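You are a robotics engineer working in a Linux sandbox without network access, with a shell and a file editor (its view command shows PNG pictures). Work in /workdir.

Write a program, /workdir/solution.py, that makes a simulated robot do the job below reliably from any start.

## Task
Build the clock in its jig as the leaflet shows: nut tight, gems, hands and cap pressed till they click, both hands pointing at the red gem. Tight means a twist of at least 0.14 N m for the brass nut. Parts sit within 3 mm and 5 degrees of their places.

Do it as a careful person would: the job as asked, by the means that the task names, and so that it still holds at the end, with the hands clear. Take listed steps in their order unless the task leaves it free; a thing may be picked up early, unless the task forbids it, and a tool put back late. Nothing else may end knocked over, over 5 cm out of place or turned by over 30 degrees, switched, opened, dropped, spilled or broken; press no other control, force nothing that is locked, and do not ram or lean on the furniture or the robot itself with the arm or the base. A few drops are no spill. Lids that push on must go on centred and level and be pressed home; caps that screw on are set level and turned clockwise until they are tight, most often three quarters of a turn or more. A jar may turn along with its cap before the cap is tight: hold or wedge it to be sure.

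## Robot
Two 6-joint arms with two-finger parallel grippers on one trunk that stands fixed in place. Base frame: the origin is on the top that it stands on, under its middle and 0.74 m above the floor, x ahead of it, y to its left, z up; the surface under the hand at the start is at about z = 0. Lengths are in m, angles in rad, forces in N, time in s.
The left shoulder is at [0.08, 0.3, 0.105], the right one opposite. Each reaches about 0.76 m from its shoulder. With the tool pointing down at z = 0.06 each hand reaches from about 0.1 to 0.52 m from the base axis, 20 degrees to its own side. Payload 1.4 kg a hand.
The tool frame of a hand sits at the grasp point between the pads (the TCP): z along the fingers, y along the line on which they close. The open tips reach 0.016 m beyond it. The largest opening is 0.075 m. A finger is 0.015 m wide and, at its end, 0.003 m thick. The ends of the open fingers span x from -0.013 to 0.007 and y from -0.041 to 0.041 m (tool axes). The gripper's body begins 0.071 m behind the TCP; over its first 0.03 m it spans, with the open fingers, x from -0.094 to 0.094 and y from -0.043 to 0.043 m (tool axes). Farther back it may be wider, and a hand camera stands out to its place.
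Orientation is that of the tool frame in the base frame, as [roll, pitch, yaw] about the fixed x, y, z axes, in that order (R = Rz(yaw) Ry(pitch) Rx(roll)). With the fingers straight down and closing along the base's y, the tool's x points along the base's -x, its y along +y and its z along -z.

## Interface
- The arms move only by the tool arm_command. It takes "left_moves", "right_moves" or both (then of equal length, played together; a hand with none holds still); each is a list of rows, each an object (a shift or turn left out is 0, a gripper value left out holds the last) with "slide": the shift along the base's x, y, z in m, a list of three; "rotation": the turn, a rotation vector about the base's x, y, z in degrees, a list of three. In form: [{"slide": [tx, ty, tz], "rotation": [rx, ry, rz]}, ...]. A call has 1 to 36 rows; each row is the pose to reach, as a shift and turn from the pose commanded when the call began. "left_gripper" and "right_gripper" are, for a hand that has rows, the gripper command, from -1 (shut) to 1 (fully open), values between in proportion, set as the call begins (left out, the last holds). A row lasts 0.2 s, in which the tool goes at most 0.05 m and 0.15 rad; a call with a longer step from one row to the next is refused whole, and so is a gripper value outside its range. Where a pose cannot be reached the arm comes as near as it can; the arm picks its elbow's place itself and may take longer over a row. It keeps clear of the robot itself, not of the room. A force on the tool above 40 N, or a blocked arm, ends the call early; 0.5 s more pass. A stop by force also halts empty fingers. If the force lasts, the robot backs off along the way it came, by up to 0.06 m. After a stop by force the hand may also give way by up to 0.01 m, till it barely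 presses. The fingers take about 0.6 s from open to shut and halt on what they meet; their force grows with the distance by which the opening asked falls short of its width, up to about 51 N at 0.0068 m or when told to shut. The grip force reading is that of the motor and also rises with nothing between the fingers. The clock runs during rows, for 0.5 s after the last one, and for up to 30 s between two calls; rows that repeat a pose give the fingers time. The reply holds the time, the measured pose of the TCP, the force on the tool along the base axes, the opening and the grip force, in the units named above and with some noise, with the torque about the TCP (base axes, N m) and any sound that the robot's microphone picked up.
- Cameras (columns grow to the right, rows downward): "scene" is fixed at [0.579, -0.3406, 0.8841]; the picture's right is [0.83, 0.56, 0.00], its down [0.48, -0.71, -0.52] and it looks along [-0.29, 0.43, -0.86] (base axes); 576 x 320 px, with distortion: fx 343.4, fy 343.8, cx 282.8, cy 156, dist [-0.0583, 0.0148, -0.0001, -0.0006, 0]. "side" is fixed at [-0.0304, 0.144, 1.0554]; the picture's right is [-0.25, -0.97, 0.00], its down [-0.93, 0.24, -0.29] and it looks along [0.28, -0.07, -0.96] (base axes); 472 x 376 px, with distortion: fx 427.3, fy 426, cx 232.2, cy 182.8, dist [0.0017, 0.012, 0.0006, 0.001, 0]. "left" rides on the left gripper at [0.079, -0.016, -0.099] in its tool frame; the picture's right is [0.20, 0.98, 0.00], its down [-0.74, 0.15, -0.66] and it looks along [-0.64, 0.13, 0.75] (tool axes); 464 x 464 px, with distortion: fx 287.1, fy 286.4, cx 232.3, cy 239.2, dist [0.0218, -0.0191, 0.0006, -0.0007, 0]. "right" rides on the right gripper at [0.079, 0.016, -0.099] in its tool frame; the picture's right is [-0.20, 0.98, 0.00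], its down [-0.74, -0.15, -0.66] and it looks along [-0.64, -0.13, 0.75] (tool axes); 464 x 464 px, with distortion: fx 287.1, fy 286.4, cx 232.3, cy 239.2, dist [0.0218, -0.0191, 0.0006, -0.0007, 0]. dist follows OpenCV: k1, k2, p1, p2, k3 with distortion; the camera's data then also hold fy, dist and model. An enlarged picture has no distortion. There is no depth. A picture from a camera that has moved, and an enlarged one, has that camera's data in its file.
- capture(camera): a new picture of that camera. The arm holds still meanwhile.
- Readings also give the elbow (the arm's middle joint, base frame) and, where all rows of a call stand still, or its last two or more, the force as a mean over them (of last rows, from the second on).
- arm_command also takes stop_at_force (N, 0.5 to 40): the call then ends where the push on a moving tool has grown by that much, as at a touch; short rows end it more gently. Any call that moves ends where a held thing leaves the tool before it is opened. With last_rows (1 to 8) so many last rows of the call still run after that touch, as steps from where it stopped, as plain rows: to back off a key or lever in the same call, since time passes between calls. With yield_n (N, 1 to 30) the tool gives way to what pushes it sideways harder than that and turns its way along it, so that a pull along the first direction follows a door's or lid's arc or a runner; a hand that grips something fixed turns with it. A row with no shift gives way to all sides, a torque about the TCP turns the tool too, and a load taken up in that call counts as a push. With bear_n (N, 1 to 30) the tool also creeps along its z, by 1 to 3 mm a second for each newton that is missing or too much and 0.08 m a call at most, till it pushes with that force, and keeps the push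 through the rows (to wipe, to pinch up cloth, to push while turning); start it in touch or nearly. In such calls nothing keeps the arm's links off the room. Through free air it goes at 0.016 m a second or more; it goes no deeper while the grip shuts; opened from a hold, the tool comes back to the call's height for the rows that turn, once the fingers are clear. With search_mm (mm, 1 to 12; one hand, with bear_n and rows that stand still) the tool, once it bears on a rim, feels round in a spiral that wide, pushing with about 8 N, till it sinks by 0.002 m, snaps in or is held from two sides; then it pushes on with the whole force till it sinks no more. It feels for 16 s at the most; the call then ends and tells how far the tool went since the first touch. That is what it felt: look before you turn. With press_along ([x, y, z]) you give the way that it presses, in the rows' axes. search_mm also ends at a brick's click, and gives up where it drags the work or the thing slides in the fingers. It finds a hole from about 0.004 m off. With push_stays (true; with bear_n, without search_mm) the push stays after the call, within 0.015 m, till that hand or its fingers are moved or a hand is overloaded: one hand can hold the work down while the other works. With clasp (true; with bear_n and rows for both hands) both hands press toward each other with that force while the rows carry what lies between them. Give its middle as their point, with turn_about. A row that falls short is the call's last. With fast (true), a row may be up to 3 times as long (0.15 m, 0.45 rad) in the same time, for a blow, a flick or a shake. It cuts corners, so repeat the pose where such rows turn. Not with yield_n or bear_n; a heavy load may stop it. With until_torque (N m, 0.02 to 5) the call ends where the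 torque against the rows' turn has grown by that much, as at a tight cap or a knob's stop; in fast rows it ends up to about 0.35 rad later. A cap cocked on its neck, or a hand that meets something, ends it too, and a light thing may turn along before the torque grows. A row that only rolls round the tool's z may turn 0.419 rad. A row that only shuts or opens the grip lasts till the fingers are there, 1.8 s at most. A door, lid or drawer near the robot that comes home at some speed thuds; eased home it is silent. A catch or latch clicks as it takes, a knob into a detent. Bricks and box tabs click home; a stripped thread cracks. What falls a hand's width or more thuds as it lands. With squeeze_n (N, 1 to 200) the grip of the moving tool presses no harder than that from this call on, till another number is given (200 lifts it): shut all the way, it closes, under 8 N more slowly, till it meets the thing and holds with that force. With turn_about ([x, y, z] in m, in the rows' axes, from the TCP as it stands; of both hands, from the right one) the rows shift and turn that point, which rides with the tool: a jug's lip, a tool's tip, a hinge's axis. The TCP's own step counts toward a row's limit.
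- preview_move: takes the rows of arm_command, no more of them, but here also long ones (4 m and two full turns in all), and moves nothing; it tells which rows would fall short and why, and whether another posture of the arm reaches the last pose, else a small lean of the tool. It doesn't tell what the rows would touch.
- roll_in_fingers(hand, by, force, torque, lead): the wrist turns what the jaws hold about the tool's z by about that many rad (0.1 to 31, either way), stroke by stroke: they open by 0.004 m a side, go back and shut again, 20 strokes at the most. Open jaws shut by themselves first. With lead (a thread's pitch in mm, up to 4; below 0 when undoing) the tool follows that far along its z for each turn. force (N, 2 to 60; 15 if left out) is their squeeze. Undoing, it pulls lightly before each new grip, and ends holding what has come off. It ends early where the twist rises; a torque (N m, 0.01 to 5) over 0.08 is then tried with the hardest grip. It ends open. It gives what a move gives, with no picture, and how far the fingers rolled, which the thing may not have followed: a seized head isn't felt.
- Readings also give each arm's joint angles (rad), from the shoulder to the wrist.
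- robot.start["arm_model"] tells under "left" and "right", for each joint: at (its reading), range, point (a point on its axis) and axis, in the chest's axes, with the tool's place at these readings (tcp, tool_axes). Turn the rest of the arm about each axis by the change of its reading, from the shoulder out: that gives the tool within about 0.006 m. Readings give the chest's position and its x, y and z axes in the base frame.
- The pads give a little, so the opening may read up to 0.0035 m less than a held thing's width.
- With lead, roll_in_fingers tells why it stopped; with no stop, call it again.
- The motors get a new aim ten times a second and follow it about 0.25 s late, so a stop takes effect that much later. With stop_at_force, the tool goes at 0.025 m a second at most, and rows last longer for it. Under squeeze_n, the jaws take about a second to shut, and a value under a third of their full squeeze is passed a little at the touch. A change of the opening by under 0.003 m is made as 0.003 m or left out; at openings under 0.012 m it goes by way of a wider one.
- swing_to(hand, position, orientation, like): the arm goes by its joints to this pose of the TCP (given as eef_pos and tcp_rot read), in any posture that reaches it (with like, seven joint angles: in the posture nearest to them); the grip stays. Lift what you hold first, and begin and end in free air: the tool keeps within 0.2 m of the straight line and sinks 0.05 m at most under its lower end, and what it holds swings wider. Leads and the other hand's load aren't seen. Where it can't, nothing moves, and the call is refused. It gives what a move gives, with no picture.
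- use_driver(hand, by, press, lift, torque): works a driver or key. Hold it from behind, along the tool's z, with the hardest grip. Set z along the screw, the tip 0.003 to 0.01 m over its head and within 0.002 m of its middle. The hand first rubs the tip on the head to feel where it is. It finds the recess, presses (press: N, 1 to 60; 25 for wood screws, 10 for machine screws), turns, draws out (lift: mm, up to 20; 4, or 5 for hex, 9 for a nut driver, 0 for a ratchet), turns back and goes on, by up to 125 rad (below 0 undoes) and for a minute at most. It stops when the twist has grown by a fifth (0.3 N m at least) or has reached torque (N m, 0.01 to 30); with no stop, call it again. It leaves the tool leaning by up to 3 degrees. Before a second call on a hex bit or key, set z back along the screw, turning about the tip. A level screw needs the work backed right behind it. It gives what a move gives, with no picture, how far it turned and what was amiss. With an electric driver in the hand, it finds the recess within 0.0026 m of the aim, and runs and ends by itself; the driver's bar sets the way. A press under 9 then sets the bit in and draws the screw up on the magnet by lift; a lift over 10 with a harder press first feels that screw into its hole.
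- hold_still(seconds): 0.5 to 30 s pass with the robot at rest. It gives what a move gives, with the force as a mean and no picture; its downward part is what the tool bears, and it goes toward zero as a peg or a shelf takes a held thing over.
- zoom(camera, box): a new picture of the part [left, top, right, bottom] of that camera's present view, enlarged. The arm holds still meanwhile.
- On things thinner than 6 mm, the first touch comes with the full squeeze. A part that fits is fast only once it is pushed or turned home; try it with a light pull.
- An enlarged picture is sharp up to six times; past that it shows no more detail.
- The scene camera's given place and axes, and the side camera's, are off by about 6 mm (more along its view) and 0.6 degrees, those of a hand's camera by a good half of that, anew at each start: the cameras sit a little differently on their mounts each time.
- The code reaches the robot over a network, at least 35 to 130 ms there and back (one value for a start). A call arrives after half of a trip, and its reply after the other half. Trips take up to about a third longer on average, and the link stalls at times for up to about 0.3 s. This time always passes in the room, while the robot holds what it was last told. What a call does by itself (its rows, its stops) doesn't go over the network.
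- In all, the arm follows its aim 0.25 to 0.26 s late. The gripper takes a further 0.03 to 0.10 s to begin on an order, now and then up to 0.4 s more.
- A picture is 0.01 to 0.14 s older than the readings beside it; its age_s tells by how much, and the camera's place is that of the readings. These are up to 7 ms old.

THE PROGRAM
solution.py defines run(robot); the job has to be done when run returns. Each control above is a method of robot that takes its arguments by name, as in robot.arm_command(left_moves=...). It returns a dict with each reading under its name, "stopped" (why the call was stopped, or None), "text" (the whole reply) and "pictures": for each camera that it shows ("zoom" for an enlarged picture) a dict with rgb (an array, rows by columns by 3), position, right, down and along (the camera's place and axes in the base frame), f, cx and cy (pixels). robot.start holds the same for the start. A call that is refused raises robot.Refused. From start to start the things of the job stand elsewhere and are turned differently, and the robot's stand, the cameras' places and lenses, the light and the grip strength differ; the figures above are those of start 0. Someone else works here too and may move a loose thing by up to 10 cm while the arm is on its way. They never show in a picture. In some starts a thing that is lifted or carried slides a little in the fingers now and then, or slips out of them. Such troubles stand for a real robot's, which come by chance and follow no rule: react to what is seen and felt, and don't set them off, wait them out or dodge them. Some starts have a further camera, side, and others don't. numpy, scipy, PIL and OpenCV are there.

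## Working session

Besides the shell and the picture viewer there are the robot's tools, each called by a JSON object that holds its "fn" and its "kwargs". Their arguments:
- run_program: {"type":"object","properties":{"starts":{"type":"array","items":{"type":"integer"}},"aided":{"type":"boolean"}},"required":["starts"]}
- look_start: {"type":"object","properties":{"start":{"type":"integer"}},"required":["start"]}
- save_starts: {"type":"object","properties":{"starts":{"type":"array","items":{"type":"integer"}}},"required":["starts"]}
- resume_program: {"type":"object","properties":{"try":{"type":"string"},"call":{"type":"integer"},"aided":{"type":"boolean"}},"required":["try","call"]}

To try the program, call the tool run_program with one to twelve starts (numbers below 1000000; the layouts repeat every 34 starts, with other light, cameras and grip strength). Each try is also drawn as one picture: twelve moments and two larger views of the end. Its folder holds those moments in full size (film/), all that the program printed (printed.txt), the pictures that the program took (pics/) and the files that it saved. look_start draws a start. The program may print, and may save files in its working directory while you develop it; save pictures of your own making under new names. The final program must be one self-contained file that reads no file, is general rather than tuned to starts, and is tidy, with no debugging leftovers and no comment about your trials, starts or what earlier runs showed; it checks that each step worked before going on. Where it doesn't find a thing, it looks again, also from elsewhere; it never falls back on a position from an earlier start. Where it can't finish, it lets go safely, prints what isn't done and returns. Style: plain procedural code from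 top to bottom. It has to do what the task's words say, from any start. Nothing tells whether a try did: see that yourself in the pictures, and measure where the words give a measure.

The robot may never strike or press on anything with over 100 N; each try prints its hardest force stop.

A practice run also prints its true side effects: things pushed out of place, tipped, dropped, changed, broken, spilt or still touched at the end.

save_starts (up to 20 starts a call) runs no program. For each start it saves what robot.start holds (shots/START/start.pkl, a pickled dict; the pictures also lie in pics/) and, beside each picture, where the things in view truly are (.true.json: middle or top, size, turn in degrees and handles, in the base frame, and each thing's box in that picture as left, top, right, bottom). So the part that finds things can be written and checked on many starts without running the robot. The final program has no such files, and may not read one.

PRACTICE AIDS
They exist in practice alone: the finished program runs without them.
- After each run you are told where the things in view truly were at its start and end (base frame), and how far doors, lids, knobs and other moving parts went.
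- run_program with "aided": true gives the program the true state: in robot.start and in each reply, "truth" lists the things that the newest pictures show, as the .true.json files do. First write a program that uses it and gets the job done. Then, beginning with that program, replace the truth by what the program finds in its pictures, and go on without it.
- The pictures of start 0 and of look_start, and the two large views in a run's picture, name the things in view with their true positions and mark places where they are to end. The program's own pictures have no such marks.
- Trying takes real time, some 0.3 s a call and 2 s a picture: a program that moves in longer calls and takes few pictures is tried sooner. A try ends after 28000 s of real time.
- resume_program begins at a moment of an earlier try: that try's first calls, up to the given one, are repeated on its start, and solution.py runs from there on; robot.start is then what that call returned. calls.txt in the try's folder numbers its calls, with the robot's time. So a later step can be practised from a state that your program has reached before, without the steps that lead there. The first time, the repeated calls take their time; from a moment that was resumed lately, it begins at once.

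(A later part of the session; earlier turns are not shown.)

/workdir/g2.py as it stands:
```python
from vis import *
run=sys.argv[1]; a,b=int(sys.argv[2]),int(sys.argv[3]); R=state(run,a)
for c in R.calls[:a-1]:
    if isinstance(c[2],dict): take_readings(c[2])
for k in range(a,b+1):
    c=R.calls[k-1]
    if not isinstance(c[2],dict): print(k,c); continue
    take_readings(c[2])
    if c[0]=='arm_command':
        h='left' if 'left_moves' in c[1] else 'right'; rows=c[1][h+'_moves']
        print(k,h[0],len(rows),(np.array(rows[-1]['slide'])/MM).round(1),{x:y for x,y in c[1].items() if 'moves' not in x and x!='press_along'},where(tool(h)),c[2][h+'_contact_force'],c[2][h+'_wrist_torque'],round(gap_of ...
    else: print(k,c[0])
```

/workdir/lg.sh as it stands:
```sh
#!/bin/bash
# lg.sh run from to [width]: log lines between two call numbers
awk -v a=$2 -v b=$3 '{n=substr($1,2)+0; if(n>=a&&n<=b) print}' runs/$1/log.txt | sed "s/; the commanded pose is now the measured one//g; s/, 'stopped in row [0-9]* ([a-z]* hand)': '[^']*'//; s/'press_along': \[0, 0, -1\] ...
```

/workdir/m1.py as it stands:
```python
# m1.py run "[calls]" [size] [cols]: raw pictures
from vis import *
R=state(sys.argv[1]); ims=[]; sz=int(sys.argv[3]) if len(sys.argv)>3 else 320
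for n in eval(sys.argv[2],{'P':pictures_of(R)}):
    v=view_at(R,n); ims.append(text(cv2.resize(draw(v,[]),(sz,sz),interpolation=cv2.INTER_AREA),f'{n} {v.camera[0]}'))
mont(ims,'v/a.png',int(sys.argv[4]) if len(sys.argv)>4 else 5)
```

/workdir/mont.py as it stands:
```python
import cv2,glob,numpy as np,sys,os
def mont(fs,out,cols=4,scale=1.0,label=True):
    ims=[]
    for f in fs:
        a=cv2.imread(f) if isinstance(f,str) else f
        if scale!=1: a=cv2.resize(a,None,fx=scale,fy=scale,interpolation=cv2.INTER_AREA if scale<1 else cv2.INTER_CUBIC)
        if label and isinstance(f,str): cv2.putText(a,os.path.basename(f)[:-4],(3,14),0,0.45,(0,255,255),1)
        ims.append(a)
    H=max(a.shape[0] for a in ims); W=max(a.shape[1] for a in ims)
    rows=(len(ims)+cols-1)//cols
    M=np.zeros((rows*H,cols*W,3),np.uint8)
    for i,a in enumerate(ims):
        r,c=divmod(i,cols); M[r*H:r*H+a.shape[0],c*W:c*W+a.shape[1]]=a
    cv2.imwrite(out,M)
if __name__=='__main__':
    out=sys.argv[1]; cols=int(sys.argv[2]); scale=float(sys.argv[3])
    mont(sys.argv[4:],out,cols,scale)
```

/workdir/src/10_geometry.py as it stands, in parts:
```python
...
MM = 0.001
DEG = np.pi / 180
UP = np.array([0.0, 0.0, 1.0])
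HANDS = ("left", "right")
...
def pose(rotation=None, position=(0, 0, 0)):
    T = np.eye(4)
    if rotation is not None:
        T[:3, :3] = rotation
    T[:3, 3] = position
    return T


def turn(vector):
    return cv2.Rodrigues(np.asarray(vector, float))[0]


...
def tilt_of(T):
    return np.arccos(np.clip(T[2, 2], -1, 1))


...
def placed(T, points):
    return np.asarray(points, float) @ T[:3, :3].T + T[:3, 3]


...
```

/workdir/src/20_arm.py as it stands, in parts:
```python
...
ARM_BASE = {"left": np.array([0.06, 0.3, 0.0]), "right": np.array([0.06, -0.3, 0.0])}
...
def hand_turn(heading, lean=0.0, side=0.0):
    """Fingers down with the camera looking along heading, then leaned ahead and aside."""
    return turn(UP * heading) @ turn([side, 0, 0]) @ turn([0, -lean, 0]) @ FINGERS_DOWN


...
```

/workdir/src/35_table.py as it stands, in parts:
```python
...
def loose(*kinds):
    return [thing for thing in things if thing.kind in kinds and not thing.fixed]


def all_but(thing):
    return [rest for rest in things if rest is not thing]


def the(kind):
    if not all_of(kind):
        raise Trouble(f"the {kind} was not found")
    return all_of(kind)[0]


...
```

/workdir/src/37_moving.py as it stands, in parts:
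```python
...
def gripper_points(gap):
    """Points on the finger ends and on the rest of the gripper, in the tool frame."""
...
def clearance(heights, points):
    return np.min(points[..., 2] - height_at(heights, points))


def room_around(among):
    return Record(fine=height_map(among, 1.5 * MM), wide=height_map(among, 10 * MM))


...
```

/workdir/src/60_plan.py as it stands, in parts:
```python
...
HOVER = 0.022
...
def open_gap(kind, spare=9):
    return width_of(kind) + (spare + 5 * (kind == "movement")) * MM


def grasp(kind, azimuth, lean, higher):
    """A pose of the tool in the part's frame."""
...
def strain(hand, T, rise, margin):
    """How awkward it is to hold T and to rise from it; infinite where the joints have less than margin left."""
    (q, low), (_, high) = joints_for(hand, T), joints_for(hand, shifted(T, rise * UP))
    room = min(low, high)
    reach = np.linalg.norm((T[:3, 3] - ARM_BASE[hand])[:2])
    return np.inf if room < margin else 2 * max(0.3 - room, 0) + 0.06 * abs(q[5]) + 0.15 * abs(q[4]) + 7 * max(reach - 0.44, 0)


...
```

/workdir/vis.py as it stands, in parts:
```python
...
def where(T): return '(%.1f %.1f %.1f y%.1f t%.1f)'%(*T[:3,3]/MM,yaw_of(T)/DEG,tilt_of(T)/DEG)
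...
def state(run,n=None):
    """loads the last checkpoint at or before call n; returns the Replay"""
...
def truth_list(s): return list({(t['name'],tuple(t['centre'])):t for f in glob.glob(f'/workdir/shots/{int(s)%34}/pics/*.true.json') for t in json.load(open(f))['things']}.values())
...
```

```bash
cd /workdir && cat i9.py | head -30; python3 - <<'E'
from vis import *
for s in range(34):
    L=truth_list(s)
    near=[(t['name'][:14],[round(c*1000) for c in t['centre']],round(1000*min(np.linalg.norm(np.array(t['centre'][:2])-ARM_BASE[h][:2]) for h in HANDS))) for t in L]
    near=[n for n in near if n[2]<190 or 'movement' in n[0]]
    print(s,near)
E
```

```text
from vis import *
import re
for run in sys.argv[1:]:
    R=state(run); seen=set()
    for i,(c,a,r) in enumerate(R.calls):
        if isinstance(r,dict) and 'would meet' in r['text']:
            hand='left' if 'left_moves' in a else 'right'
            for c2 in R.calls[max(i-3,0):i]:
                if isinstance(c2[2],dict): take_readings(c2[2])
            P0=read_pose[hand].copy(); rows=a[hand+'_moves']
            txt=[v for k,v in r.items() if 'out of reach' in k][0]
            k=int(re.findall(r'rows? (\d+)',str(txt))[0]) if re.findall(r'rows? (\d+)',str(txt)) else len(rows)
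            T=nudged(P0,np.r_[np.array(rows[k-1]['rotation'])*DEG,rows[k-1]['slide']])
            key=tuple((T[:3,3]*30).round())
            if key in seen: continue
            seen.add(key); q=motor_angles(hand,T)
            print(run,i+1,hand,k,len(rows),where(T),'q',(q/DEG).round(),'wrist',(placed(T,WRIST_IN_TOOL)/MM).round(),'cam',(placed(T,[.095,0,-.115])/MM).round(),'heel',(placed(T,[-.094,0,-.07])/MM).round(),str(txt)[:110])
0 [('clock movement', [172, 71, 27], 255)]
1 [('clock movement', [167, 146, 27], 188), ('green gem', [105, -135, 8], 171), ('pink gem', [201, -200, 8], 173)]
2 [('clock movement', [193, 373, 27], 152), ('blue gem', [35, 125, 8], 177)]
3 [('clock movement', [485, 277, 27], 426), ('blue gem', [137, 131, 8], 186), ('pink gem', [204, 203, 9], 174)]
4 [('clock movement', [233, 482, 27], 251)]
5 [('clock movement', [182, 458, 27], 200), ('pink gem', [223, 235, 9], 175)]
6 [('clock movement', [153, 512, 27], 232), ('green gem', [164, 197, 9], 146)]
7 [('clock movement', [173, 398, 27], 150)]
8 [('clock movement', [160, 477, 27], 203), ('blue gem', [158, 223, 8], 125), ('pink gem', [197, 291, 9], 137)]
9 [('clock movement', [144, 133, 27], 187), ('pink gem', [215, -216, 9], 176), ('green gem', [171, -164, 9], 176)]
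10 [('clock movement', [166, 488, 27], 216), ('pink gem', [189, 298, 9], 129)]
11 [('clock movement', [480, 160, 27], 443), ('blue gem', [185, 165, 8], 184)]
12 [('clock movement', [128, 66, 27], 244), ('green gem', [123, -140, 8], 172)]
13 [('clock movement', [129, 157, 27], 159)]
14 [('clock movement', [135, 194, 27], 130), ('pink gem', [212, -187, 9], 189)]
15 [('clock movement', [234, 500, 27], 265), ('blue gem', [163, 241, 8], 119), ('pink gem', [143, 289, 9], 84)]
16 [('clock movement', [178, 168, 27], 177)]
17 [('clock movement', [196, 402, 27], 170), ('blue gem', [206, 240, 8], 158), ('pink gem', [121, 183, 8], 132)]
18 [('clock movement', [146, 101, 27], 217), ('pink gem', [161, -162, 9], 171)]
19 [('clock movement', [146, 217, 27], 120)]
20 [('clock movement', [237, 345, 27], 183), ('pink gem', [170, -155, 17], 182)]
21 [('clock movement', [220, 398, 27], 188)]
22 [('clock movement', [127, 166, 27], 150), ('green gem', [168, -161, 8], 176)]
23 [('clock movement', [140, 490, 27], 206)]
24 [('clock movement', [196, 182, 27], 180), ('green gem', [81, -143, 8], 158)]
25 [('clock movement', [215, 437, 27], 207), ('pink gem', [51, 133, 9], 167)]
26 [('clock movement', [497, 299, 27], 437)]
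27 [('clock movement', [182, 203, 27], 156), ('pink gem', [121, -150, 8], 162)]
28 [('clock movement', [168, 130, 27], 201)]
29 [('clock movement', [186, 480, 27], 220), ('blue gem', [67, 166, 8], 134)]
30 [('clock movement', [198, 387, 27], 163), ('pink gem', [109, 200, 9], 111)]
31 [('clock movement', [195, 360, 27], 148)]
32 [('clock movement', [174, 529, 27], 256), ('blue gem', [210, 224, 8], 168), ('pink gem', [202, 265, 9], 146)]
33 [('clock movement', [492, 307, 27], 432), ('green gem', [117, 133, 8], 176)]
```

```bash
cd /workdir && python3 i9.py $(ls runs | grep "^0\(28\|29\|30\|31\)") 2>&1 | cut -c1-260 | head -40; grep -l preview runs/*/calls.txt | head
```

```text
028_start1 95 left 12 17 (69.5 -79.2 71.8 y79.0 t176.4) q [-89.  31.  76.  69.  -1. -12.] wrist [  64. -112.  241.] cam [ 90.  21. 181.] heel [  53. -167.  147.] row 12 (row 12: the arm would meet the other arm; short by 0.037 m and 0.122 rad)
028_start1 96 left 1 7 (95.2 -65.2 73.4 y85.2 t177.1) q [-85.  29.  79.  69.  -1. -10.] wrist [  95. -101.  242.] cam [105.  35. 184.] heel [  89. -155.  148.] row 1 (row 1: the arm would meet the other arm; short by 0.009 m and 0.035 rad)
028_start1 235 left 1 16 (109.5 -75.1 106.4 y87.2 t172.1) q [-83.  26.  76.  70.  -1. -10.] wrist [108. -96. 277.] cam [115.  35. 207.] heel [ 105. -158.  189.] row 1 (row 1: the arm would meet the other arm; short by 0.023 m and 0.07 rad)
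029_start3 271 left 7 11 (131.7 133.1 47.7 y15.4 t153.1) q [-101.   -5.  137.   61.   24.  -61.] wrist [ 21. 102. 176.] cam [163. 142. 193.] heel [ 20. 102.  68.] row 7 (row 7: the arm would meet the robot's body; short by 0.004 m and 0.035 rad)
029_start3 273 left 19 36 (128.2 163.2 119.5 y86.2 t149.0) q [-92. -38. 134.  66.  26.  -2.] wrist [ 55. 170. 275.] cam [ 85. 287. 190.] heel [ 93.  94. 207.] row 19 (row 19: the arm would meet the robot's body; short by 0.003 m and 0.122 rad)
030_start16 303 right 31 36 (106.6 -180.1 75.3 y-50.1 t172.3) q [ 90. -22. 135.  71.  -6.  40.] wrist [  60. -134.  234.] cam [ 154. -244.  201.] heel [  39. -103.  133.] row 31 (row 31: the arm would meet the robot's body; short by 0.004 m and 0.052 rad)
030_start20 224 right 12 36 (171.1 -244.0 77.1 y136.6 t156.9) q [ 11. -55. 147.  65.   0. -52.] wrist [ 138. -285.  241.] cam [  60. -189.  160.] heel [ 210. -312.  164.] row 12 (row 12: the arm would meet the robot's body; short by 0.002 m and 0.07 rad)
030_start20 226 right 14 35 (164.3 -252.6 97.1 y-165.5 t152.9) q [ 21. -55. 142.  67.   1.  -6.] wrist [ 132. -272.  265.] cam [  34. -294.  157.] heel [ 216. -244.  202.] row 14 (row 14: the arm would meet the robot's body; short by 0.004 m and 0.14 rad)
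030_start20 228 right 7 25 (159.4 -255.3 143.4 y-160.8 t140.0) q [ 22. -66. 135.  70.   1.  -2.] wrist [  93. -287.  299.] cam [  23. -309.  171.] heel [ 186. -249.  257.] row 7 (row 7: the arm would meet the robot's body; short by 0.004 m and 0.052 rad)
030_start20 237 right 2 4 (170.5 -248.2 40.0 y88.5 t149.8) q [-34. -22. 153.  65.  26. -54.] wrist [ 162. -370.  162.] cam [ 168. -224.  187.] heel [ 165. -365.   53.] row 2 (row 2: the arm would meet the robot's body; short by 0.004 m and 0.0 rad)
030_start3 47 left 8 12 (155.6 263.5 107.7 y100.7 t177.3) q [-35. -31. 131.  81.  -2. -45.] wrist [171. 224. 274.] cam [143. 359. 221.] heel [176. 173. 179.] row 8 (row 8: the arm would meet the robot's body; short by 0.009 m and 0.035 rad)
030_start6 276 left 6 31 (146.2 359.7 99.3 y-169.0 t175.5) q [ 29. -33. 133.  75.  -1. -18.] wrist [177. 364. 268.] cam [ 45. 339. 206.] heel [233. 376. 176.] row 6 (row 6: the arm would meet the robot's body; short by 0.004 m and 0.017 rad)
030_start6 316 left 7 31 (151.9 349.0 98.7 y-170.5 t175.2) q [ 24. -33. 133.  75.  -1. -14.] wrist [181. 354. 268.] cam [ 49. 332. 205.] heel [239. 363. 176.] row 7 (row 7: the arm would meet the robot's body; short by 0.01 m and 0.035 rad)
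030_start6 336 left 7 31 (148.4 349.7 97.9 y-170.3 t175.7) q [ 25. -33. 134.  76.  -1. -15.] wrist [179. 355. 267.] cam [ 47. 332. 205.] heel [236. 365. 175.] row 7 (row 7: the arm would meet the robot's body; short by 0.011 m and 0.035 rad)
031_start14 63 right 5 11 (126.3 201.9 129.9 y155.3 t149.2) q [  70.   37.   66.   62.   27. -101.] wrist [217. 121. 252.] cam [ 89. 192. 274.] heel [225. 140. 145.] row 5 (row 5: the arm would meet the other arm; short by 0.011 m and 0.017 rad)
031_start25 562 right 8 11 (7.5 -136.2 102.8 y-38.6 t173.7) q [118.  -9. 119.  75.  -4.  24.] wrist [ -43. -102.  263.] cam [  70. -190.  227.] heel [-73. -75. 162.] row 8 (row 8: the arm would meet the robot's body; short by 0.011 m and 0.07 rad)
031_start27 717 left 7 10 (11.8 152.2 108.1 y43.3 t173.2) q [-116.  -11.  120.   78.    2.  -21.] wrist [-33. 107. 268.] cam [ 72. 207. 234.] heel [-62.  82. 167.] row 7 (row 7: the arm would meet the robot's body; short by 0.005 m and 0.035 rad)
runs/003_start0/calls.txt
```

```bash
cd /workdir && grep -i -h -B1 -A4 "short\|posture" runs/003_start0/printed.txt | cut -c1-400 | head -30
```

```text
dict_keys(['stopped', 'text', 'taken', 'truth', 'pictures']) dict_keys(['left'])
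{'stopped': None, 'text': 'left hand would fall short: row 1, 2 (row 1: joint 4 at its end (1 is at the shoulder); short by 0.269 m and 0.0 rad; no clear posture reaches the last pose from here)', 'left hand would fall short': 'row 1, 2 (row 1: joint 4 at its end (1 is at the shoulder); short by 0.269 m and 0.0 rad; no clear posture reaches the last pose from here)', 'truth': [{'name': 'clock move
```

```bash
cd /workdir && cat > p1.py <<'E'
# p1.py run kind [n]: why is there no plan
from vis import *
run,kind=sys.argv[1],sys.argv[2]; R=state(run,int(sys.argv[3]) if len(sys.argv)>3 else None)
for t in things: t.laid=getattr(t,'laid',0)
print([(t.kind,where(t.T)) for t in things if not t.fixed or t.kind=='base'])
E
python3 p1.py 031_start2 "green gem" | cut -c1-900; python3 p1.py 031_start19 "pink gem" | cut -c1-900; python3 p1.py 031_start3 cap | cut -c1-700; for s in 1 2 19 3; do grep TROUBLE runs/031_start$s/log.txt | head -8 | cut -c1-120; done
```

```text
[('base', '(338.1 227.8 0.2 y-0.3 t0.5)'), ('tray', '(292.5 -8.8 0.0 y-0.0 t0.0)'), ('board', '(455.9 -23.4 0.0 y-0.2 t0.0)'), ('pink gem', '(292.8 51.6 12.0 y3.0 t0.1)'), ('pink gem', '(372.7 -14.7 4.1 y-28.9 t30.7)'), ('green gem', '(393.2 -191.3 4.1 y127.6 t31.0)'), ('minute hand', '(482.3 -33.9 18.0 y-90.3 t0.1)'), ('pink gem', '(186.5 95.9 4.0 y1.3 t0.1)'), ('cap', '(461.2 -162.4 0.0 y0.6 t0.1)'), ('pink gem', '(108.4 -24.6 4.0 y-1.1 t0.0)'), ('hour hand', '(484.4 67.4 18.0 y-90.4 t0.4)'), ('pedestal', '(371.0 522.3 0.0 y-7.0 t0.0)')]
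[('base', '(322.4 28.2 0.4 y-0.0 t0.2)'), ('tray', '(279.1 -210.5 0.0 y0.1 t0.0)'), ('board', '(442.4 -224.1 0.0 y0.1 t0.0)'), ('cap', '(399.8 -354.9 0.0 y5.3 t0.1)'), ('minute hand', '(468.9 -234.0 18.0 y-89.6 t0.1)'), ('hour hand', '(468.8 -134.5 18.0 y-90.4 t0.2)'), ('pedestal', '(384.9 232.7 0.0 y-3.6 t0.0)'), ('pink gem', '(350.8 -270.7 4.1 y-156.7 t30.9)')]
[('base', '(344.2 231.1 0.0 y-0.1 t0.2)'), ('tray', '(297.7 -5.3 0.0 y-0.1 t0.0)'), ('board', '(465.0 -51.3 0.0 y-2.7 t0.0)'), ('cap', '(406.7 -171.6 9.9 y115.3 t125.0)'), ('pedestal', '(389.0 533.6 0.0 y-7.2 t0.0)')]
[307 1144s] TROUBLE blue gem stopped in row 8 (right hand): the held thing left the tool; the commanded pose is now the 
[381 1305s] TROUBLE blue gem the blue gem lies where it cannot be gripped
[382 1306s] TROUBLE blue gem the blue gem lies where it cannot be gripped
[382 1306s] TROUBLE blue gem the blue gem lies where it cannot be gripped
[382 1306s] TROUBLE blue gem the blue gem lies where it cannot be gripped
[382 1307s] TROUBLE blue gem the blue gem lies where it cannot be gripped
[432 1371s] TROUBLE green gem the green gem lies where it cannot be gripped
[433 1372s] TROUBLE green gem the green gem lies where it cannot be gripped
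[433 1372s] TROUBLE green gem the green gem lies where it cannot be gripped
[433 1372s] TROUBLE green gem the green gem lies where it cannot be gripped
[433 1372s] TROUBLE green gem the green gem lies where it cannot be gripped
[333 1178s] TROUBLE in set_in the blue gem does not find its way in True
[333 1178s] TROUBLE blue gem the blue gem does not find its way in
[606 1860s] TROUBLE pink gem the pink gem lies where it cannot be gripped
[607 1861s] TROUBLE pink gem the pink gem lies where it cannot be gripped
[607 1861s] TROUBLE pink gem the pink gem lies where it cannot be gripped
[607 1862s] TROUBLE pink gem the pink gem lies where it cannot be gripped
[607 1862s] TROUBLE pink gem the pink gem lies where it cannot be gripped
[452 1319s] TROUBLE green gem the green gem cannot reach its seat as it is held
[453 1320s] TROUBLE green gem the green gem cannot reach its seat as it is held
[522 1446s] TROUBLE pink gem something is in the way of the left hand
[700 1827s] TROUBLE cap the cap lies where it cannot be gripped
[701 1828s] TROUBLE cap the cap lies where it cannot be gripped
[701 1828s] TROUBLE cap the cap lies where it cannot be gripped
[701 1829s] TROUBLE cap the cap lies where it cannot be gripped
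[701 1829s] TROUBLE cap the cap lies where it cannot be gripped
```

```bash
cd /workdir && cat > p1.py <<'E'
# p1.py run kind [n]: why is there no plan
from vis import *
import collections
def why(thing):
    room=room_around(all_but(thing)); kind,T=thing.kind,thing.T
    T = pose(turn(UP * np.arctan2(T[1, 2], T[0, 2])) @ turn([0, tilt_of(T), 0]), T[:3, 3]); C=collections.Counter()
    for az in range(0,360,15):
        for lean in range(-180,180,5):
            R=T[:3,:3]@hand_turn(az*DEG,lean*DEG)
            if R[2,2]<-np.cos(41*DEG) and abs(R[2,1])<0.2:
                G=T@grasp(kind,az*DEG,lean*DEG,1*MM); ends,rest=gripper_points(open_gap(kind,6))
                for h in HANDS:
                    if strain(h,G,HOVER,.06)<np.inf: C[h,bool(clearance(room.fine,placed(G,ends))>.3*MM),bool(clearance(room.wide,placed(G,rest))>4*MM)]+=1
    print(kind,where(thing.T),'axis az',round(np.arctan2(T[1,2],T[0,2])/DEG),'(hand,ends,rest)',dict(C))
if __name__=='__main__':
    run,kind=sys.argv[1],sys.argv[2]; R=state(run,int(sys.argv[3]) if len(sys.argv)>3 else None)
    for t in things: t.laid=getattr(t,'laid',0)
    for t in loose(kind): why(t)
E
python3 p1.py 031_start2 "green gem"; python3 p1.py 031_start19 "pink gem"; python3 p1.py 031_start3 cap; ./lg.sh 031_start1 296 382 190 | grep -v "arm_command\|search" | tail -32
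```

```text
green gem (393.2 -191.3 4.1 y127.6 t31.0) axis az 127 (hand,ends,rest) {('right', True, False): 47, ('right', False, False): 34, ('left', True, False): 6}
pink gem (350.8 -270.7 4.1 y-156.7 t30.9) axis az -157 (hand,ends,rest) {('right', False, True): 41, ('right', False, False): 1}
cap (406.7 -171.6 9.9 y115.3 t125.0) axis az -65 (hand,ends,rest) {('right', False, False): 19, ('right', True, False): 14, ('left', False, False): 2, ('right', False, True): 1}
[351 1246s] in hand blue gem q 0.54 s 0.41 r[-8.5,-4.7,10.4] s[0.2,1.0,-1.2] [0.8,0.1,11.2]
[351 1246s] lay (178.0 24.5 17.9 y113.2 t150.0) (180.3 21.6 4.2 y-82.5 t24.3)
[353 1254s] in hand blue gem q 0.53 s 0.29 r[-0.7,-0.5,0.8] s[0.1,0.0,-0.2] [0.9,0.0,11.0]
[357 1258s] inspect left blue gem (181.3 19.6 4.7 y-97.9 t29.0) q 0.64 s 0.72 moved [1.3,-0.5,-0.9] sunk -0.54
[357 1259s] plan blue gem (181.3 19.6 4.1 y-97.9 t29.0) left (180.9 13.3 23.0 y87.0 t176.0) lean 25.0 direct True 0.39 gap 31.0
[360 1263s] inspect left blue gem (179.7 22.8 5.9 y-119.8 t28.4) q 0.73 s 0.81 moved [-1.5,3.3,1.8] sunk -1.76
[362 1265s] arrived True r[0.1,0.0,0.0] s[0.3,-0.8,-0.2]
[363 1266s] gap blue gem 7 15.4
[364 1267s] gap blue gem 200 14.6
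[366 1269s] in hand blue gem q 0.67 s 0.59 r[-4.0,-0.9,1.9] s[-1.2,0.3,0.6] [1.2,-0.0,16.3]
[368 1275s] host dial q 0.46 r[0.1,-0.1,0.2] s[3.9,0.3,1.3]
[369 1276s] in hand blue gem q 0.61 s 0.42 r[-1.3,-0.1,0.8] s[0.1,0.2,-0.2] [1.3,0.1,16.2]
[369 1276s] off [-5.1,-0.7,13.6] 2.35
[370 1277s] settled [-0.1,-0.8,12.5]
[371 1277s] host dial q 0.45 r[0.0,-0.0,0.0] s[-0.1,-0.1,-0.2]
[372 1278s] in hand blue gem q 0.6 s 0.43 r[-0.2,-0.2,0.3] s[0.0,0.0,-0.1] [1.3,0.1,16.1]
[372 1278s] off [-0.5,-0.7,12.5] 0.41
[373 1279s] settled [0.4,0.1,7.3]
[374 1286s] touched at [1.1,-0.5,2.9] [-2.2,0.9,4.6]
[375 1291s] rubbed to [0.8,-0.1,2.5] [-1.0,0.4,8.0]
[376 1297s] pressed to [-0.2,-1.3,-2.4] [-8.0,3.4,27.6]
[377 1301s] relaxed to [0.4,-0.5,3.7] [0.1,-0.5,-0.9]
[380 1304s] host dial q 0.48 r[0.0,-0.0,-1.1] s[0.3,-0.2,0.4]
[381 1305s] lies blue gem (-1.6 -0.9 2.0 y-2.8 t1.1) 0.69 0.81
[381 1305s] placed True
[381 1305s] CHECKPOINT blue gem
[381 1305s] TROUBLE blue gem the blue gem lies where it cannot be gripped
[382 1306s] TROUBLE blue gem the blue gem lies where it cannot be gripped
[382 1306s] TROUBLE blue gem the blue gem lies where it cannot be gripped
[382 1306s] TROUBLE blue gem the blue gem lies where it cannot be gripped
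[382 1307s] TROUBLE blue gem the blue gem lies where it cannot be gripped
[382 1307s] STOPPED the blue gem could not be set in
```

```bash
cd /workdir && python3 p1.py 031_start1 "blue gem"; python3 p1.py 031_start1 "blue gem" 300;  ./lg.sh 031_start1 284 350 190 | grep -v "arm_command" | cut -c1-190; python3 - <<'E'
from vis import *
print([(t['name'],t['centre']) for t in truth_list(1) if 'gem' in t['name'] or 'tray' in t['name']])
E
```

```text
blue gem (357.3 -84.9 8.0 y-17.9 t89.9) axis az -23 (hand,ends,rest) {('right', False, True): 20, ('left', False, True): 7, ('right', False, False): 3}
blue gem (334.0 -86.5 12.0 y-1.3 t0.1) axis az 171 (hand,ends,rest) {('right', False, True): 16, ('right', True, True): 195, ('left', True, True): 107, ('left', True, False): 11, ('left', False, False): 8, ('right', False, False): 8, ('right', True, False): 7, ('left', False, True): 5}
blue gem (285.9 -239.6 4.0 y-1.1 t0.1) axis az 32 (hand,ends,rest) {('right', True, True): 105, ('right', True, False): 160, ('left', True, True): 8, ('left', True, False): 2}
blue gem (112.1 -38.3 4.1 y-175.3 t31.0) axis az -175 (hand,ends,rest) {('left', True, False): 50, ('right', True, False): 77, ('left', True, True): 11, ('right', True, True): 11, ('left', False, True): 1, ('left', False, False): 3, ('right', False, False): 3, ('right', False, True): 2}
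[285 1090s] host dial q 0.45 r[0.7,0.3,-1.4] s[0.6,1.1,1.1]
[286 1091s] in hand red gem q 0.58 s 0.58 r[0.0,-0.4,-0.1] s[0.2,0.0,-0.4] [-1.6,0.1,15.0]
[286 1091s] off [0.4,-0.9,12.1] 0.91
[288 1094s] settled [0.3,0.2,5.7]
[289 1102s] touched at [-0.9,-1.2,2.4] [-1.5,-0.2,3.3]
[290 1106s] rubbed to [-0.8,-1.1,1.9] [-0.8,-2.8,7.9]
[291 1114s] pressed to [-0.5,-4.2,-6.0] [-6.5,-7.4,27.3]
[292 1118s] relaxed to [-1.4,-0.6,1.0] [-3.6,1.7,-1.4]
[295 1122s] host dial q 0.45 r[-0.0,0.1,0.8] s[1.0,0.8,0.3]
[296 1122s] lies red gem (-0.0 0.0 0.9 y-1.1 t0.5) 0.66 0.78
[296 1122s] placed True
[296 1122s] CHECKPOINT red gem
[296 1124s] plan blue gem (285.9 -239.6 4.0 y-1.1 t0.1) right (285.0 -239.8 23.2 y-162.9 t170.1) lean 10.0 direct True 0.34 gap 31.0
[300 1135s] inspect right blue gem (286.0 -237.0 4.5 y100.3 t0.5) q 0.68 s 0.8 moved [0.0,2.5,0.5] sunk -0.47
[302 1137s] arrived True r[0.0,0.0,0.3] s[1.2,0.3,-0.6]
[303 1139s] gap blue gem 7 15.0
[304 1140s] gap blue gem 200 14.4
[306 1142s] in hand blue gem q 0.61 s 0.39 r[-0.2,0.3,0.0] s[-1.5,0.1,0.9] [-0.9,0.1,16.9]
[307 1144s] TROUBLE blue gem stopped in row 8 (right hand): the held thing left the tool
[311 1148s] search ['blue gem','gem'] [360.0,-108.6,0.0] 1 [('blue gem','(334.0 -86.5 12.0 y-1.3 t0.1)'),('blue gem','(112.1 -38.3 4.1 y-175.3 t31.0)'),('blue gem','(357.3 -84.9 8.0 y-17.9 t
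[311 1149s] plan blue gem (334.0 -86.5 12.0 y-1.3 t0.1) right (333.1 -87.1 31.2 y-144.2 t169.9) lean 10.0 direct True 0.35 gap 31.0
[314 1154s] inspect right blue gem (332.8 -86.7 11.6 y47.1 t1.5) q 0.54 s 0.74 moved [-1.1,-0.1,-0.4] sunk 0.38
[318 1157s] arrived True r[-0.0,0.0,-0.3] s[0.5,-0.6,-0.8]
[319 1159s] gap blue gem 7 15.2
[320 1161s] gap blue gem 200 14.4
[322 1163s] in hand blue gem q 0.64 s 0.51 r[0.1,-2.6,-0.2] s[-2.8,0.1,-1.3] [-0.9,0.1,14.6]
[325 1169s] host dial q 0.56 r[-0.6,-0.3,-0.0] s[-4.6,-2.2,0.1]
[326 1170s] in hand blue gem q 0.58 s 0.61 r[0.4,0.5,-0.0] s[-0.1,-0.1,0.6] [-1.0,-0.0,15.2]
[326 1170s] off [-0.3,-2.8,10.5] 1.19
[328 1172s] settled [-0.3,0.5,7.6]
[329 1179s] touched at [-0.8,0.3,2.4] [2.0,2.3,5.7]
[330 1186s] pressed to [-3.0,0.5,-3.4] [-0.8,-2.1,27.6]
[331 1191s] relaxed to [-0.2,0.5,1.6] [-2.6,-3.1,1.5]
[332 1201s] rubbed to [1.6,-0.3,-0.8] [0.7,2.7,8.2]
[333 1208s] pressed to [-0.7,0.1,-7.6] [0.2,-0.2,28.1]
[334 1212s] relaxed to [1.3,-0.5,-1.8] [-3.2,-3.4,0.2]
[337 1221s] host dial q 0.57 r[-0.1,-0.0,0.1] s[0.1,-0.5,-1.1]
[338 1222s] lies blue gem (-1.3 0.5 1.9 y-0.4 t0.4) 0.67 0.76
[338 1222s] placed True
[338 1222s] CHECKPOINT blue gem
[338 1223s] plan blue gem (112.1 -38.3 4.1 y-175.3 t31.0) left (114.8 -38.1 19.0 y4.7 t156.0) lean 55.0 direct False 2.14 gap 31.0
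[345 1239s] inspect left blue gem (111.3 -38.2 3.4 y169.5 t29.4) q 0.69 s 0.79 moved [-0.7,0.0,-0.6] sunk 0.72
[347 1241s] arrived True r[0.4,-0.0,0.1] s[-0.0,-0.1,-0.1]
[348 1243s] gap blue gem 7 16.4
[349 1244s] gap blue gem 200 15.8
[('green gem', [0.292, -0.085, 0.017]), ('pink gem', [0.292, -0.165, 0.017]), ('blue gem', [0.107, -0.036, 0.008]), ('green gem', [0.105, -0.135, 0.008]), ('pink gem', [0.201, -0.2, 0.008]), ('blue gem', [0.332, -0.085, 0.017]), ('green gem', [0.069, -0.082, 0.009]), ('pink gem', [0.25, 0.004, 0.009])]
```

```bash
cd /workdir && n=$(grep -m1 TROUBLE runs/031_start16/log.txt | sed 's/^\[\([0-9]*\).*/\1/'); ./lg.sh 031_start16 $((n-12)) $((n+22)) 190 | grep -v "arm_command" | head -24; python3 g2.py 031_start16 $((n-8)) $((n+8)) | cut -c1-150; python3 m1.py 031_start16 "[p for p in P if $n-10<p<$n+30][:5]" 300 5
```

```text
[339 1258s] host dial q 0.56 r[-0.0,-0.1,0.7] s[-0.2,0.1,-0.2]
[340 1259s] lies blue gem (-1.9 -0.2 2.3 y6.1 t1.1) 0.6 0.72
[340 1259s] placed True
[340 1259s] CHECKPOINT blue gem
[340 1260s] plan gem (233.2 55.8 12.1 y153.8 t134.0) left (237.7 53.6 21.6 y153.8 t171.0) lean 125.0 direct False 3.87 gap 31.0
[345 1271s] inspect left blue gem (229.6 70.8 10.4 y6.2 t115.4) q 0.66 s 0.83 moved [-9.8,16.0,-0.6] sunk 0.26
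[345 1271s] plan blue gem (229.6 70.8 10.7 y6.2 t115.4) left (218.1 69.9 18.6 y-175.2 t139.6) lean -75.0 direct False 2.8 gap 31.0
[347 1275s] inspect left blue gem (232.6 68.3 10.4 y5.1 t116.3) q 0.6 s 0.77 moved [3.0,-2.5,-0.3] sunk 0.33
[349 1278s] TROUBLE blue gem something is in the way of the left hand
[350 1279s] plan blue gem (232.6 68.3 10.7 y5.1 t116.3) left (221.8 67.4 19.2 y-175.0 t143.7) lean -80.0 direct False 2.96 gap 31.0
[352 1281s] inspect left blue gem (233.2 68.5 10.2 y6.8 t116.0) q 0.62 s 0.81 moved [0.6,0.2,-0.5] sunk 0.49
[354 1284s] TROUBLE blue gem something is in the way of the left hand
[355 1285s] plan blue gem (233.2 68.5 10.7 y6.8 t116.0) right (225.3 67.8 20.7 y-175.0 t159.0) lean -95.0 direct False 3.29 gap 31.0
[361 1298s] inspect right blue gem (229.5 73.2 11.2 y-9.5 t115.5) q 0.67 s 0.72 moved [-3.7,4.7,0.6] sunk -0.61
[361 1298s] plan blue gem (229.5 73.2 10.6 y-9.5 t115.5) left (219.3 72.4 19.6 y4.1 t149.5) lean 85.0 direct False 2.95 gap 31.0
[366 1310s] inspect left blue gem (232.4 68.9 10.6 y7.2 t118.7) q 0.79 s 0.92 moved [3.0,-4.3,-0.3] sunk 0.28
[371 1315s] TROUBLE blue gem something is in the way of the left hand
341 l 3 [0. 0. 0.] {'squeeze_n': 200, 'left_gripper': -0.17333333333333334} (60.6 476.7 170.1 y-90.0 t164.5) [0.4, 0.7, 0.4] [0.05, 0.01, 0.02] 30.4  
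342 r 36 [-241.6 -597.3   72.5] {} (90.5 -479.7 171.0 y98.0 t168.9) [-0.4, -1.0, 1.3] [-0.06, -0.06, 0.02] 24.8  
343 r 6 [-32.4  19.3 -11.9] {} (60.3 -460.6 159.4 y86.8 t170.3) [-0.4, -1.5, 1.0] [-0.01, -0.02, 0.01] 24.8  
344 l 33 [ 183.  -405.6 -121.6] {} (238.6 53.7 40.6 y153.0 t170.3) [-2.5, 0.9, 0.0] [0.05, -0.01, -0.01] 30.4  
345 zoom
346 l 18 [-18.5  16.6  -2.6] {} (217.9 68.9 42.3 y-175.4 t139.9) [-0.7, -0.6, 0.2] [0.04, -0.01, -0.03] 30.4  
347 zoom
348 l 4 [  3.5  -1.5 -11.5] {} (223.3 67.6 29.7 y-173.8 t143.0) [0.2, 0.5, -0.8] [0.0, -0.04, 0.03] 30.4  
349 l 4 [ -1.6  -0.3 -10.8] {} (223.4 68.2 24.8 y-175.6 t142.6) [-9.3, 4.1, 21.0] [-0.39, -0.1, -0.08] 30.0  
350 l 5 [ 0.4  0.3 29.8] {} (223.7 65.7 47.2 y-175.3 t143.4) [0.1, -0.8, -1.6] [-0.04, -0.03, -0.01] 30.4  
351 l 3 [-2.   1.5 -6.3] {} (221.6 68.7 42.8 y-175.7 t143.9) [-0.2, -1.7, 0.4] [0.06, 0.0, -0.04] 30.4  
352 zoom
353 l 4 [  0.8  -1.4 -12.2] {} (221.1 67.2 31.4 y-175.4 t144.1) [-0.1, 0.8, 0.2] [0.02, 0.0, -0.02] 30.4  
354 l 4 [  1.1   0.2 -12.9] {} (221.0 69.3 24.0 y-175.4 t143.8) [-8.4, 3.0, 22.3] [-0.35, -0.14, -0.14] 30.4  
355 l 5 [ 0.4  0.3 29.8] {} (223.0 67.4 48.2 y-174.8 t143.6) [-1.3, -0.5, -1.9] [0.02, -0.04, -0.01] 30.4  
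356 r 3 [0. 0. 0.] {'squeeze_n': 200, 'right_gripper': -0.17333333333333334} (59.9 -459.8 159.5 y86.7 t170.2) [0.4, -1.3, 0.8] [0.03, 0.0, 0.0] 30.7  
357 l 36 [-167.5  387.   116.5] {} (60.2 472.5 166.0 y-89.0 t165.4) [0.4, -0.3, -1.2] [0.02, 0.04, 0.05] 30.4  
```

View /workdir/v/a.png

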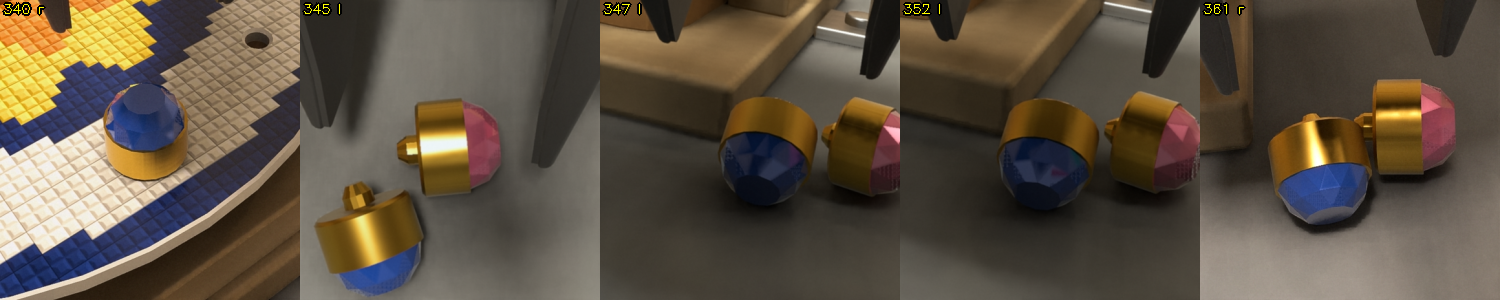

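```bash
cd /workdir && n=$(grep -m1 "TROUBLE nut" runs/031_start9/log.txt | sed 's/^\[\([0-9]*\).*/\1/'); ./lg.sh 031_start9 $((n-42)) $((n)) 190 | cut -c1-190 | head -34; python3 m1.py 031_start9 "[p for p in P if $n-32<p<$n+3][:10]" 300 5
```

```text
[155 484s] inspect right nut (423.0 -213.2 15.0 y1.5 t0.6) q 0.72 s 0.85 moved [6.1,2.6,-3.0] sunk 3.04
[158 487s] arrived True r[0.1,-0.1,0.4] s[0.1,0.7,0.6]
[159 489s] gap nut 7 21.7
[160 490s] gap nut 200 20.7
[164 497s] host dial q 0.5 r[-0.3,0.2,0.0] s[-0.4,-0.6,0.6]
[165 498s] in hand nut q 0.86 s 0.82 r[-0.8,0.7,0.2] s[0.8,-0.1,-0.3] [3.6,-0.2,13.4]
[165 498s] off [1.1,-0.4,39.7] 0.73
[172 508s] settled [0.4,-0.3,33.0]
[174 520s] sunk to [-4.5,0.2,0.9] [-1.8,-4.2,1.3]
[185 544s] search ['nut'] [360.0,111.8,45.3] 1 []
[187 547s] search ['nut'] [280.0,111.8,45.3] 1 []
[189 551s] search ['nut'] [440.0,71.8,26.3] 1 []
[191 554s] search ['nut'] [280.0,191.8,15.6] 1 []
[194 563s] search ['nut'] [280.0,-8.2,0.0] 1 []
[194 563s] TROUBLE nut the nut is not home
```

View /workdir/v/a.png

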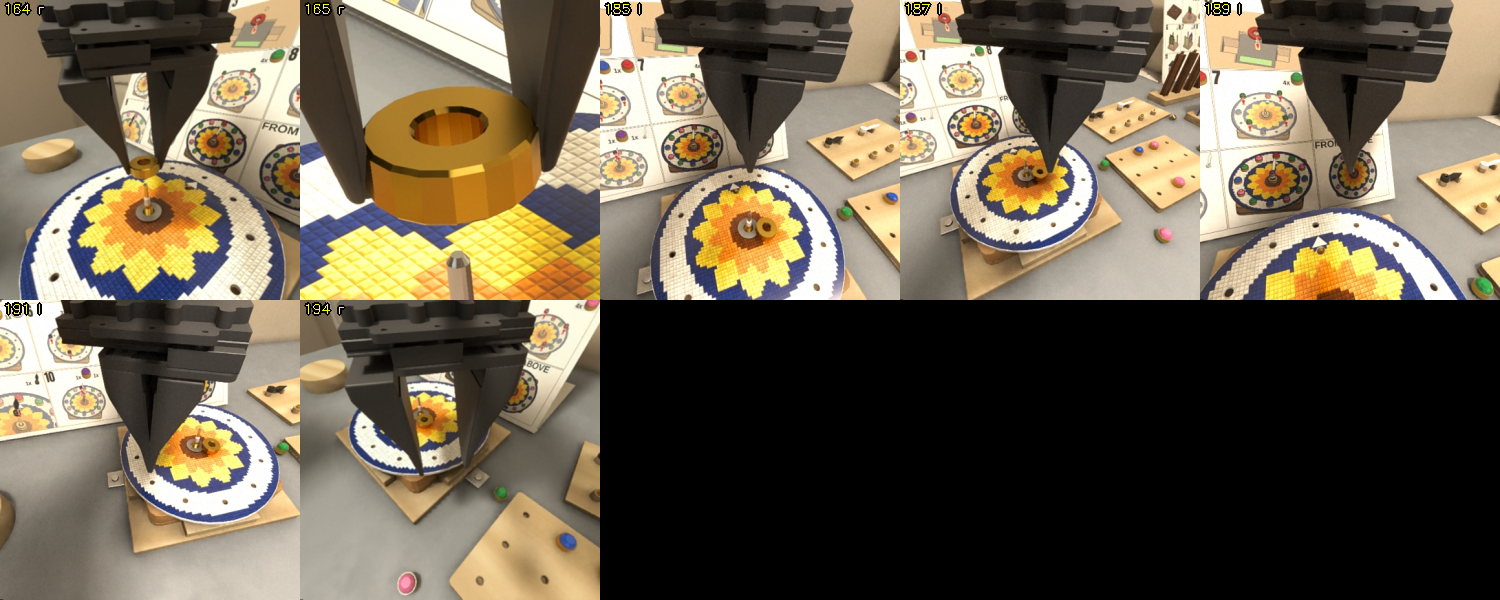

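```bash
cd /workdir && python3 g2.py 031_start9 160 184 | cut -c1-170; python3 - <<'E'
from vis import *
R=state('031_start9',170); print(where(the('dial').T))
E
```

```text
160 r 3 [0. 0. 0.] {'squeeze_n': 200, 'right_gripper': -1.0} (421.6 -214.0 32.3 y-176.4 t155.5) [0.6, 0.8, 0.7] [0.01, -0.04, -0.01] 20.7  
161 r 4 [-0.2 -0.  22. ] {} (422.3 -213.9 51.4 y-176.4 t155.5) [0.3, 0.0, -1.9] [-0.01, -0.02, -0.01] 20.7  
162 r 16 [-96.6 322.4  54.1] {} (347.7 112.3 107.2 y-119.6 t154.2) [-1.8, -3.5, -1.0] [0.05, -0.03, -0.04] 20.7  
163 r 3 [ 2.1 -2.6 -3.9] {} (351.3 109.8 104.3 y-119.1 t154.7) [0.2, 0.6, 1.1] [0.06, -0.03, -0.03] 20.7  
164 capture
165 zoom
166 r 3 [-1.2 -0.7 -7.7] {} (346.7 105.2 92.1 y-119.0 t155.9) [1.9, 2.3, 2.2] [-0.02, 0.01, -0.04] 20.7  
167 r 3 [2.2 4.6 5.1] {} (348.6 108.7 95.0 y-118.5 t154.6) [1.1, 2.5, -0.2] [-0.01, 0.08, -0.01] 20.7  
168 r 3 [0.6 1.1 2. ] {} (350.9 111.2 100.0 y-118.4 t153.7) [0.8, 0.5, -0.7] [0.01, 0.01, 0.03] 20.7  
169 r 3 [-1.6 -1.5 -3.2] {} (350.6 110.9 99.0 y-118.4 t153.9) [0.5, -0.1, 0.6] [0.01, -0.02, 0.01] 20.7  
170 r 3 [-1.3 -1.2 -2.2] {} (350.7 110.4 98.7 y-118.5 t154.0) [-1.6, -2.9, -1.3] [0.04, -0.03, 0.03] 20.7  
171 r 3 [-1.4 -0.7 -1.8] {} (349.3 108.0 95.4 y-118.7 t154.7) [1.5, 1.6, 0.1] [-0.04, -0.03, 0.0] 20.7  
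172 r 3 [-0.2  1.7  1.6] {} (349.7 110.0 98.0 y-118.7 t154.4) [-1.9, -3.2, -1.8] [0.02, -0.06, 0.0] 20.7  
173 r 7 [ -0.5  -0.  -19. ] {} (347.3 106.0 78.3 y-119.1 t155.3) [-2.5, -2.6, -2.0] [-0.03, 0.02, 0.02] 19.2  
174 r 10 [0. 0. 0.] {'bear_n': 3} (346.8 106.2 65.9 y-119.1 t155.3) [-1.8, -4.2, 1.3] [-0.02, 0.0, -0.03] 19.4  
175 r 3 [0. 0. 0.] {'squeeze_n': 200, 'right_gripper': -0.17333333333333334} (347.3 106.7 65.5 y-119.0 t155.2) [0.3, 1.2, 1.4] [-0.02, 0.01, 0.0] 31.4  
176 r 5 [ 0.1 -0.4 31.6] {} (349.4 109.9 96.4 y-118.9 t154.3) [-2.3, -3.3, -0.7] [0.02, -0.05, 0.01] 31.4  
177 r 5 [ -0.3   0.2 -25.4] {} (348.0 107.4 71.6 y-119.1 t155.3) [-0.2, 0.1, 0.7] [-0.03, 0.03, 0.0] 31.4  
178 r 3 [ 1.   2.4 -0.4] {} (349.0 110.0 70.5 y-119.0 t154.7) [0.2, 0.8, 1.1] [-0.03, 0.02, 0.01] 31.4  
179 r 3 [0. 0. 0.] {'squeeze_n': 10, 'right_gripper': -1.0} (348.3 109.7 69.1 y-119.0 t154.7) [1.4, 1.5, 2.7] [-0.02, 0.02, 0.04] 6.3  
180 r 3 [0. 0. 0.] {'squeeze_n': 200, 'right_gripper': -0.17333333333333334} (348.4 109.8 69.2 y-119.0 t154.7) [1.5, 0.4, -0.7] [-0.01, 0.02, -0.02] 31.4  
181 r 5 [ 0.1 -0.4 35. ] {} (350.9 111.3 108.0 y-119.0 t153.8) [-2.5, -3.4, -2.4] [0.04, -0.05, 0.04] 31.4  
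182 r 36 [-196.  -633.9   66.7] {} (117.3 -496.1 171.4 y110.3 t165.4) [-0.3, -1.1, 2.0] [-0.05, -0.02, 0.0] 31.4  
183 r 8 [-73.6  32.9 -17.2] {} (47.9 -460.9 155.8 y89.5 t169.4) [-0.6, -0.7, 1.0] [-0.05, -0.02, 0.04] 31.4  
184 l 28 [ 286.8 -317.6  -16.6] {} (355.7 114.2 147.4 y147.1 t170.1) [-2.2, 1.2, -2.1] [-0.03, 0.02, -0.01] 0.0  
(351.1 112.4 40.8 y-1.1 t0.3)
```

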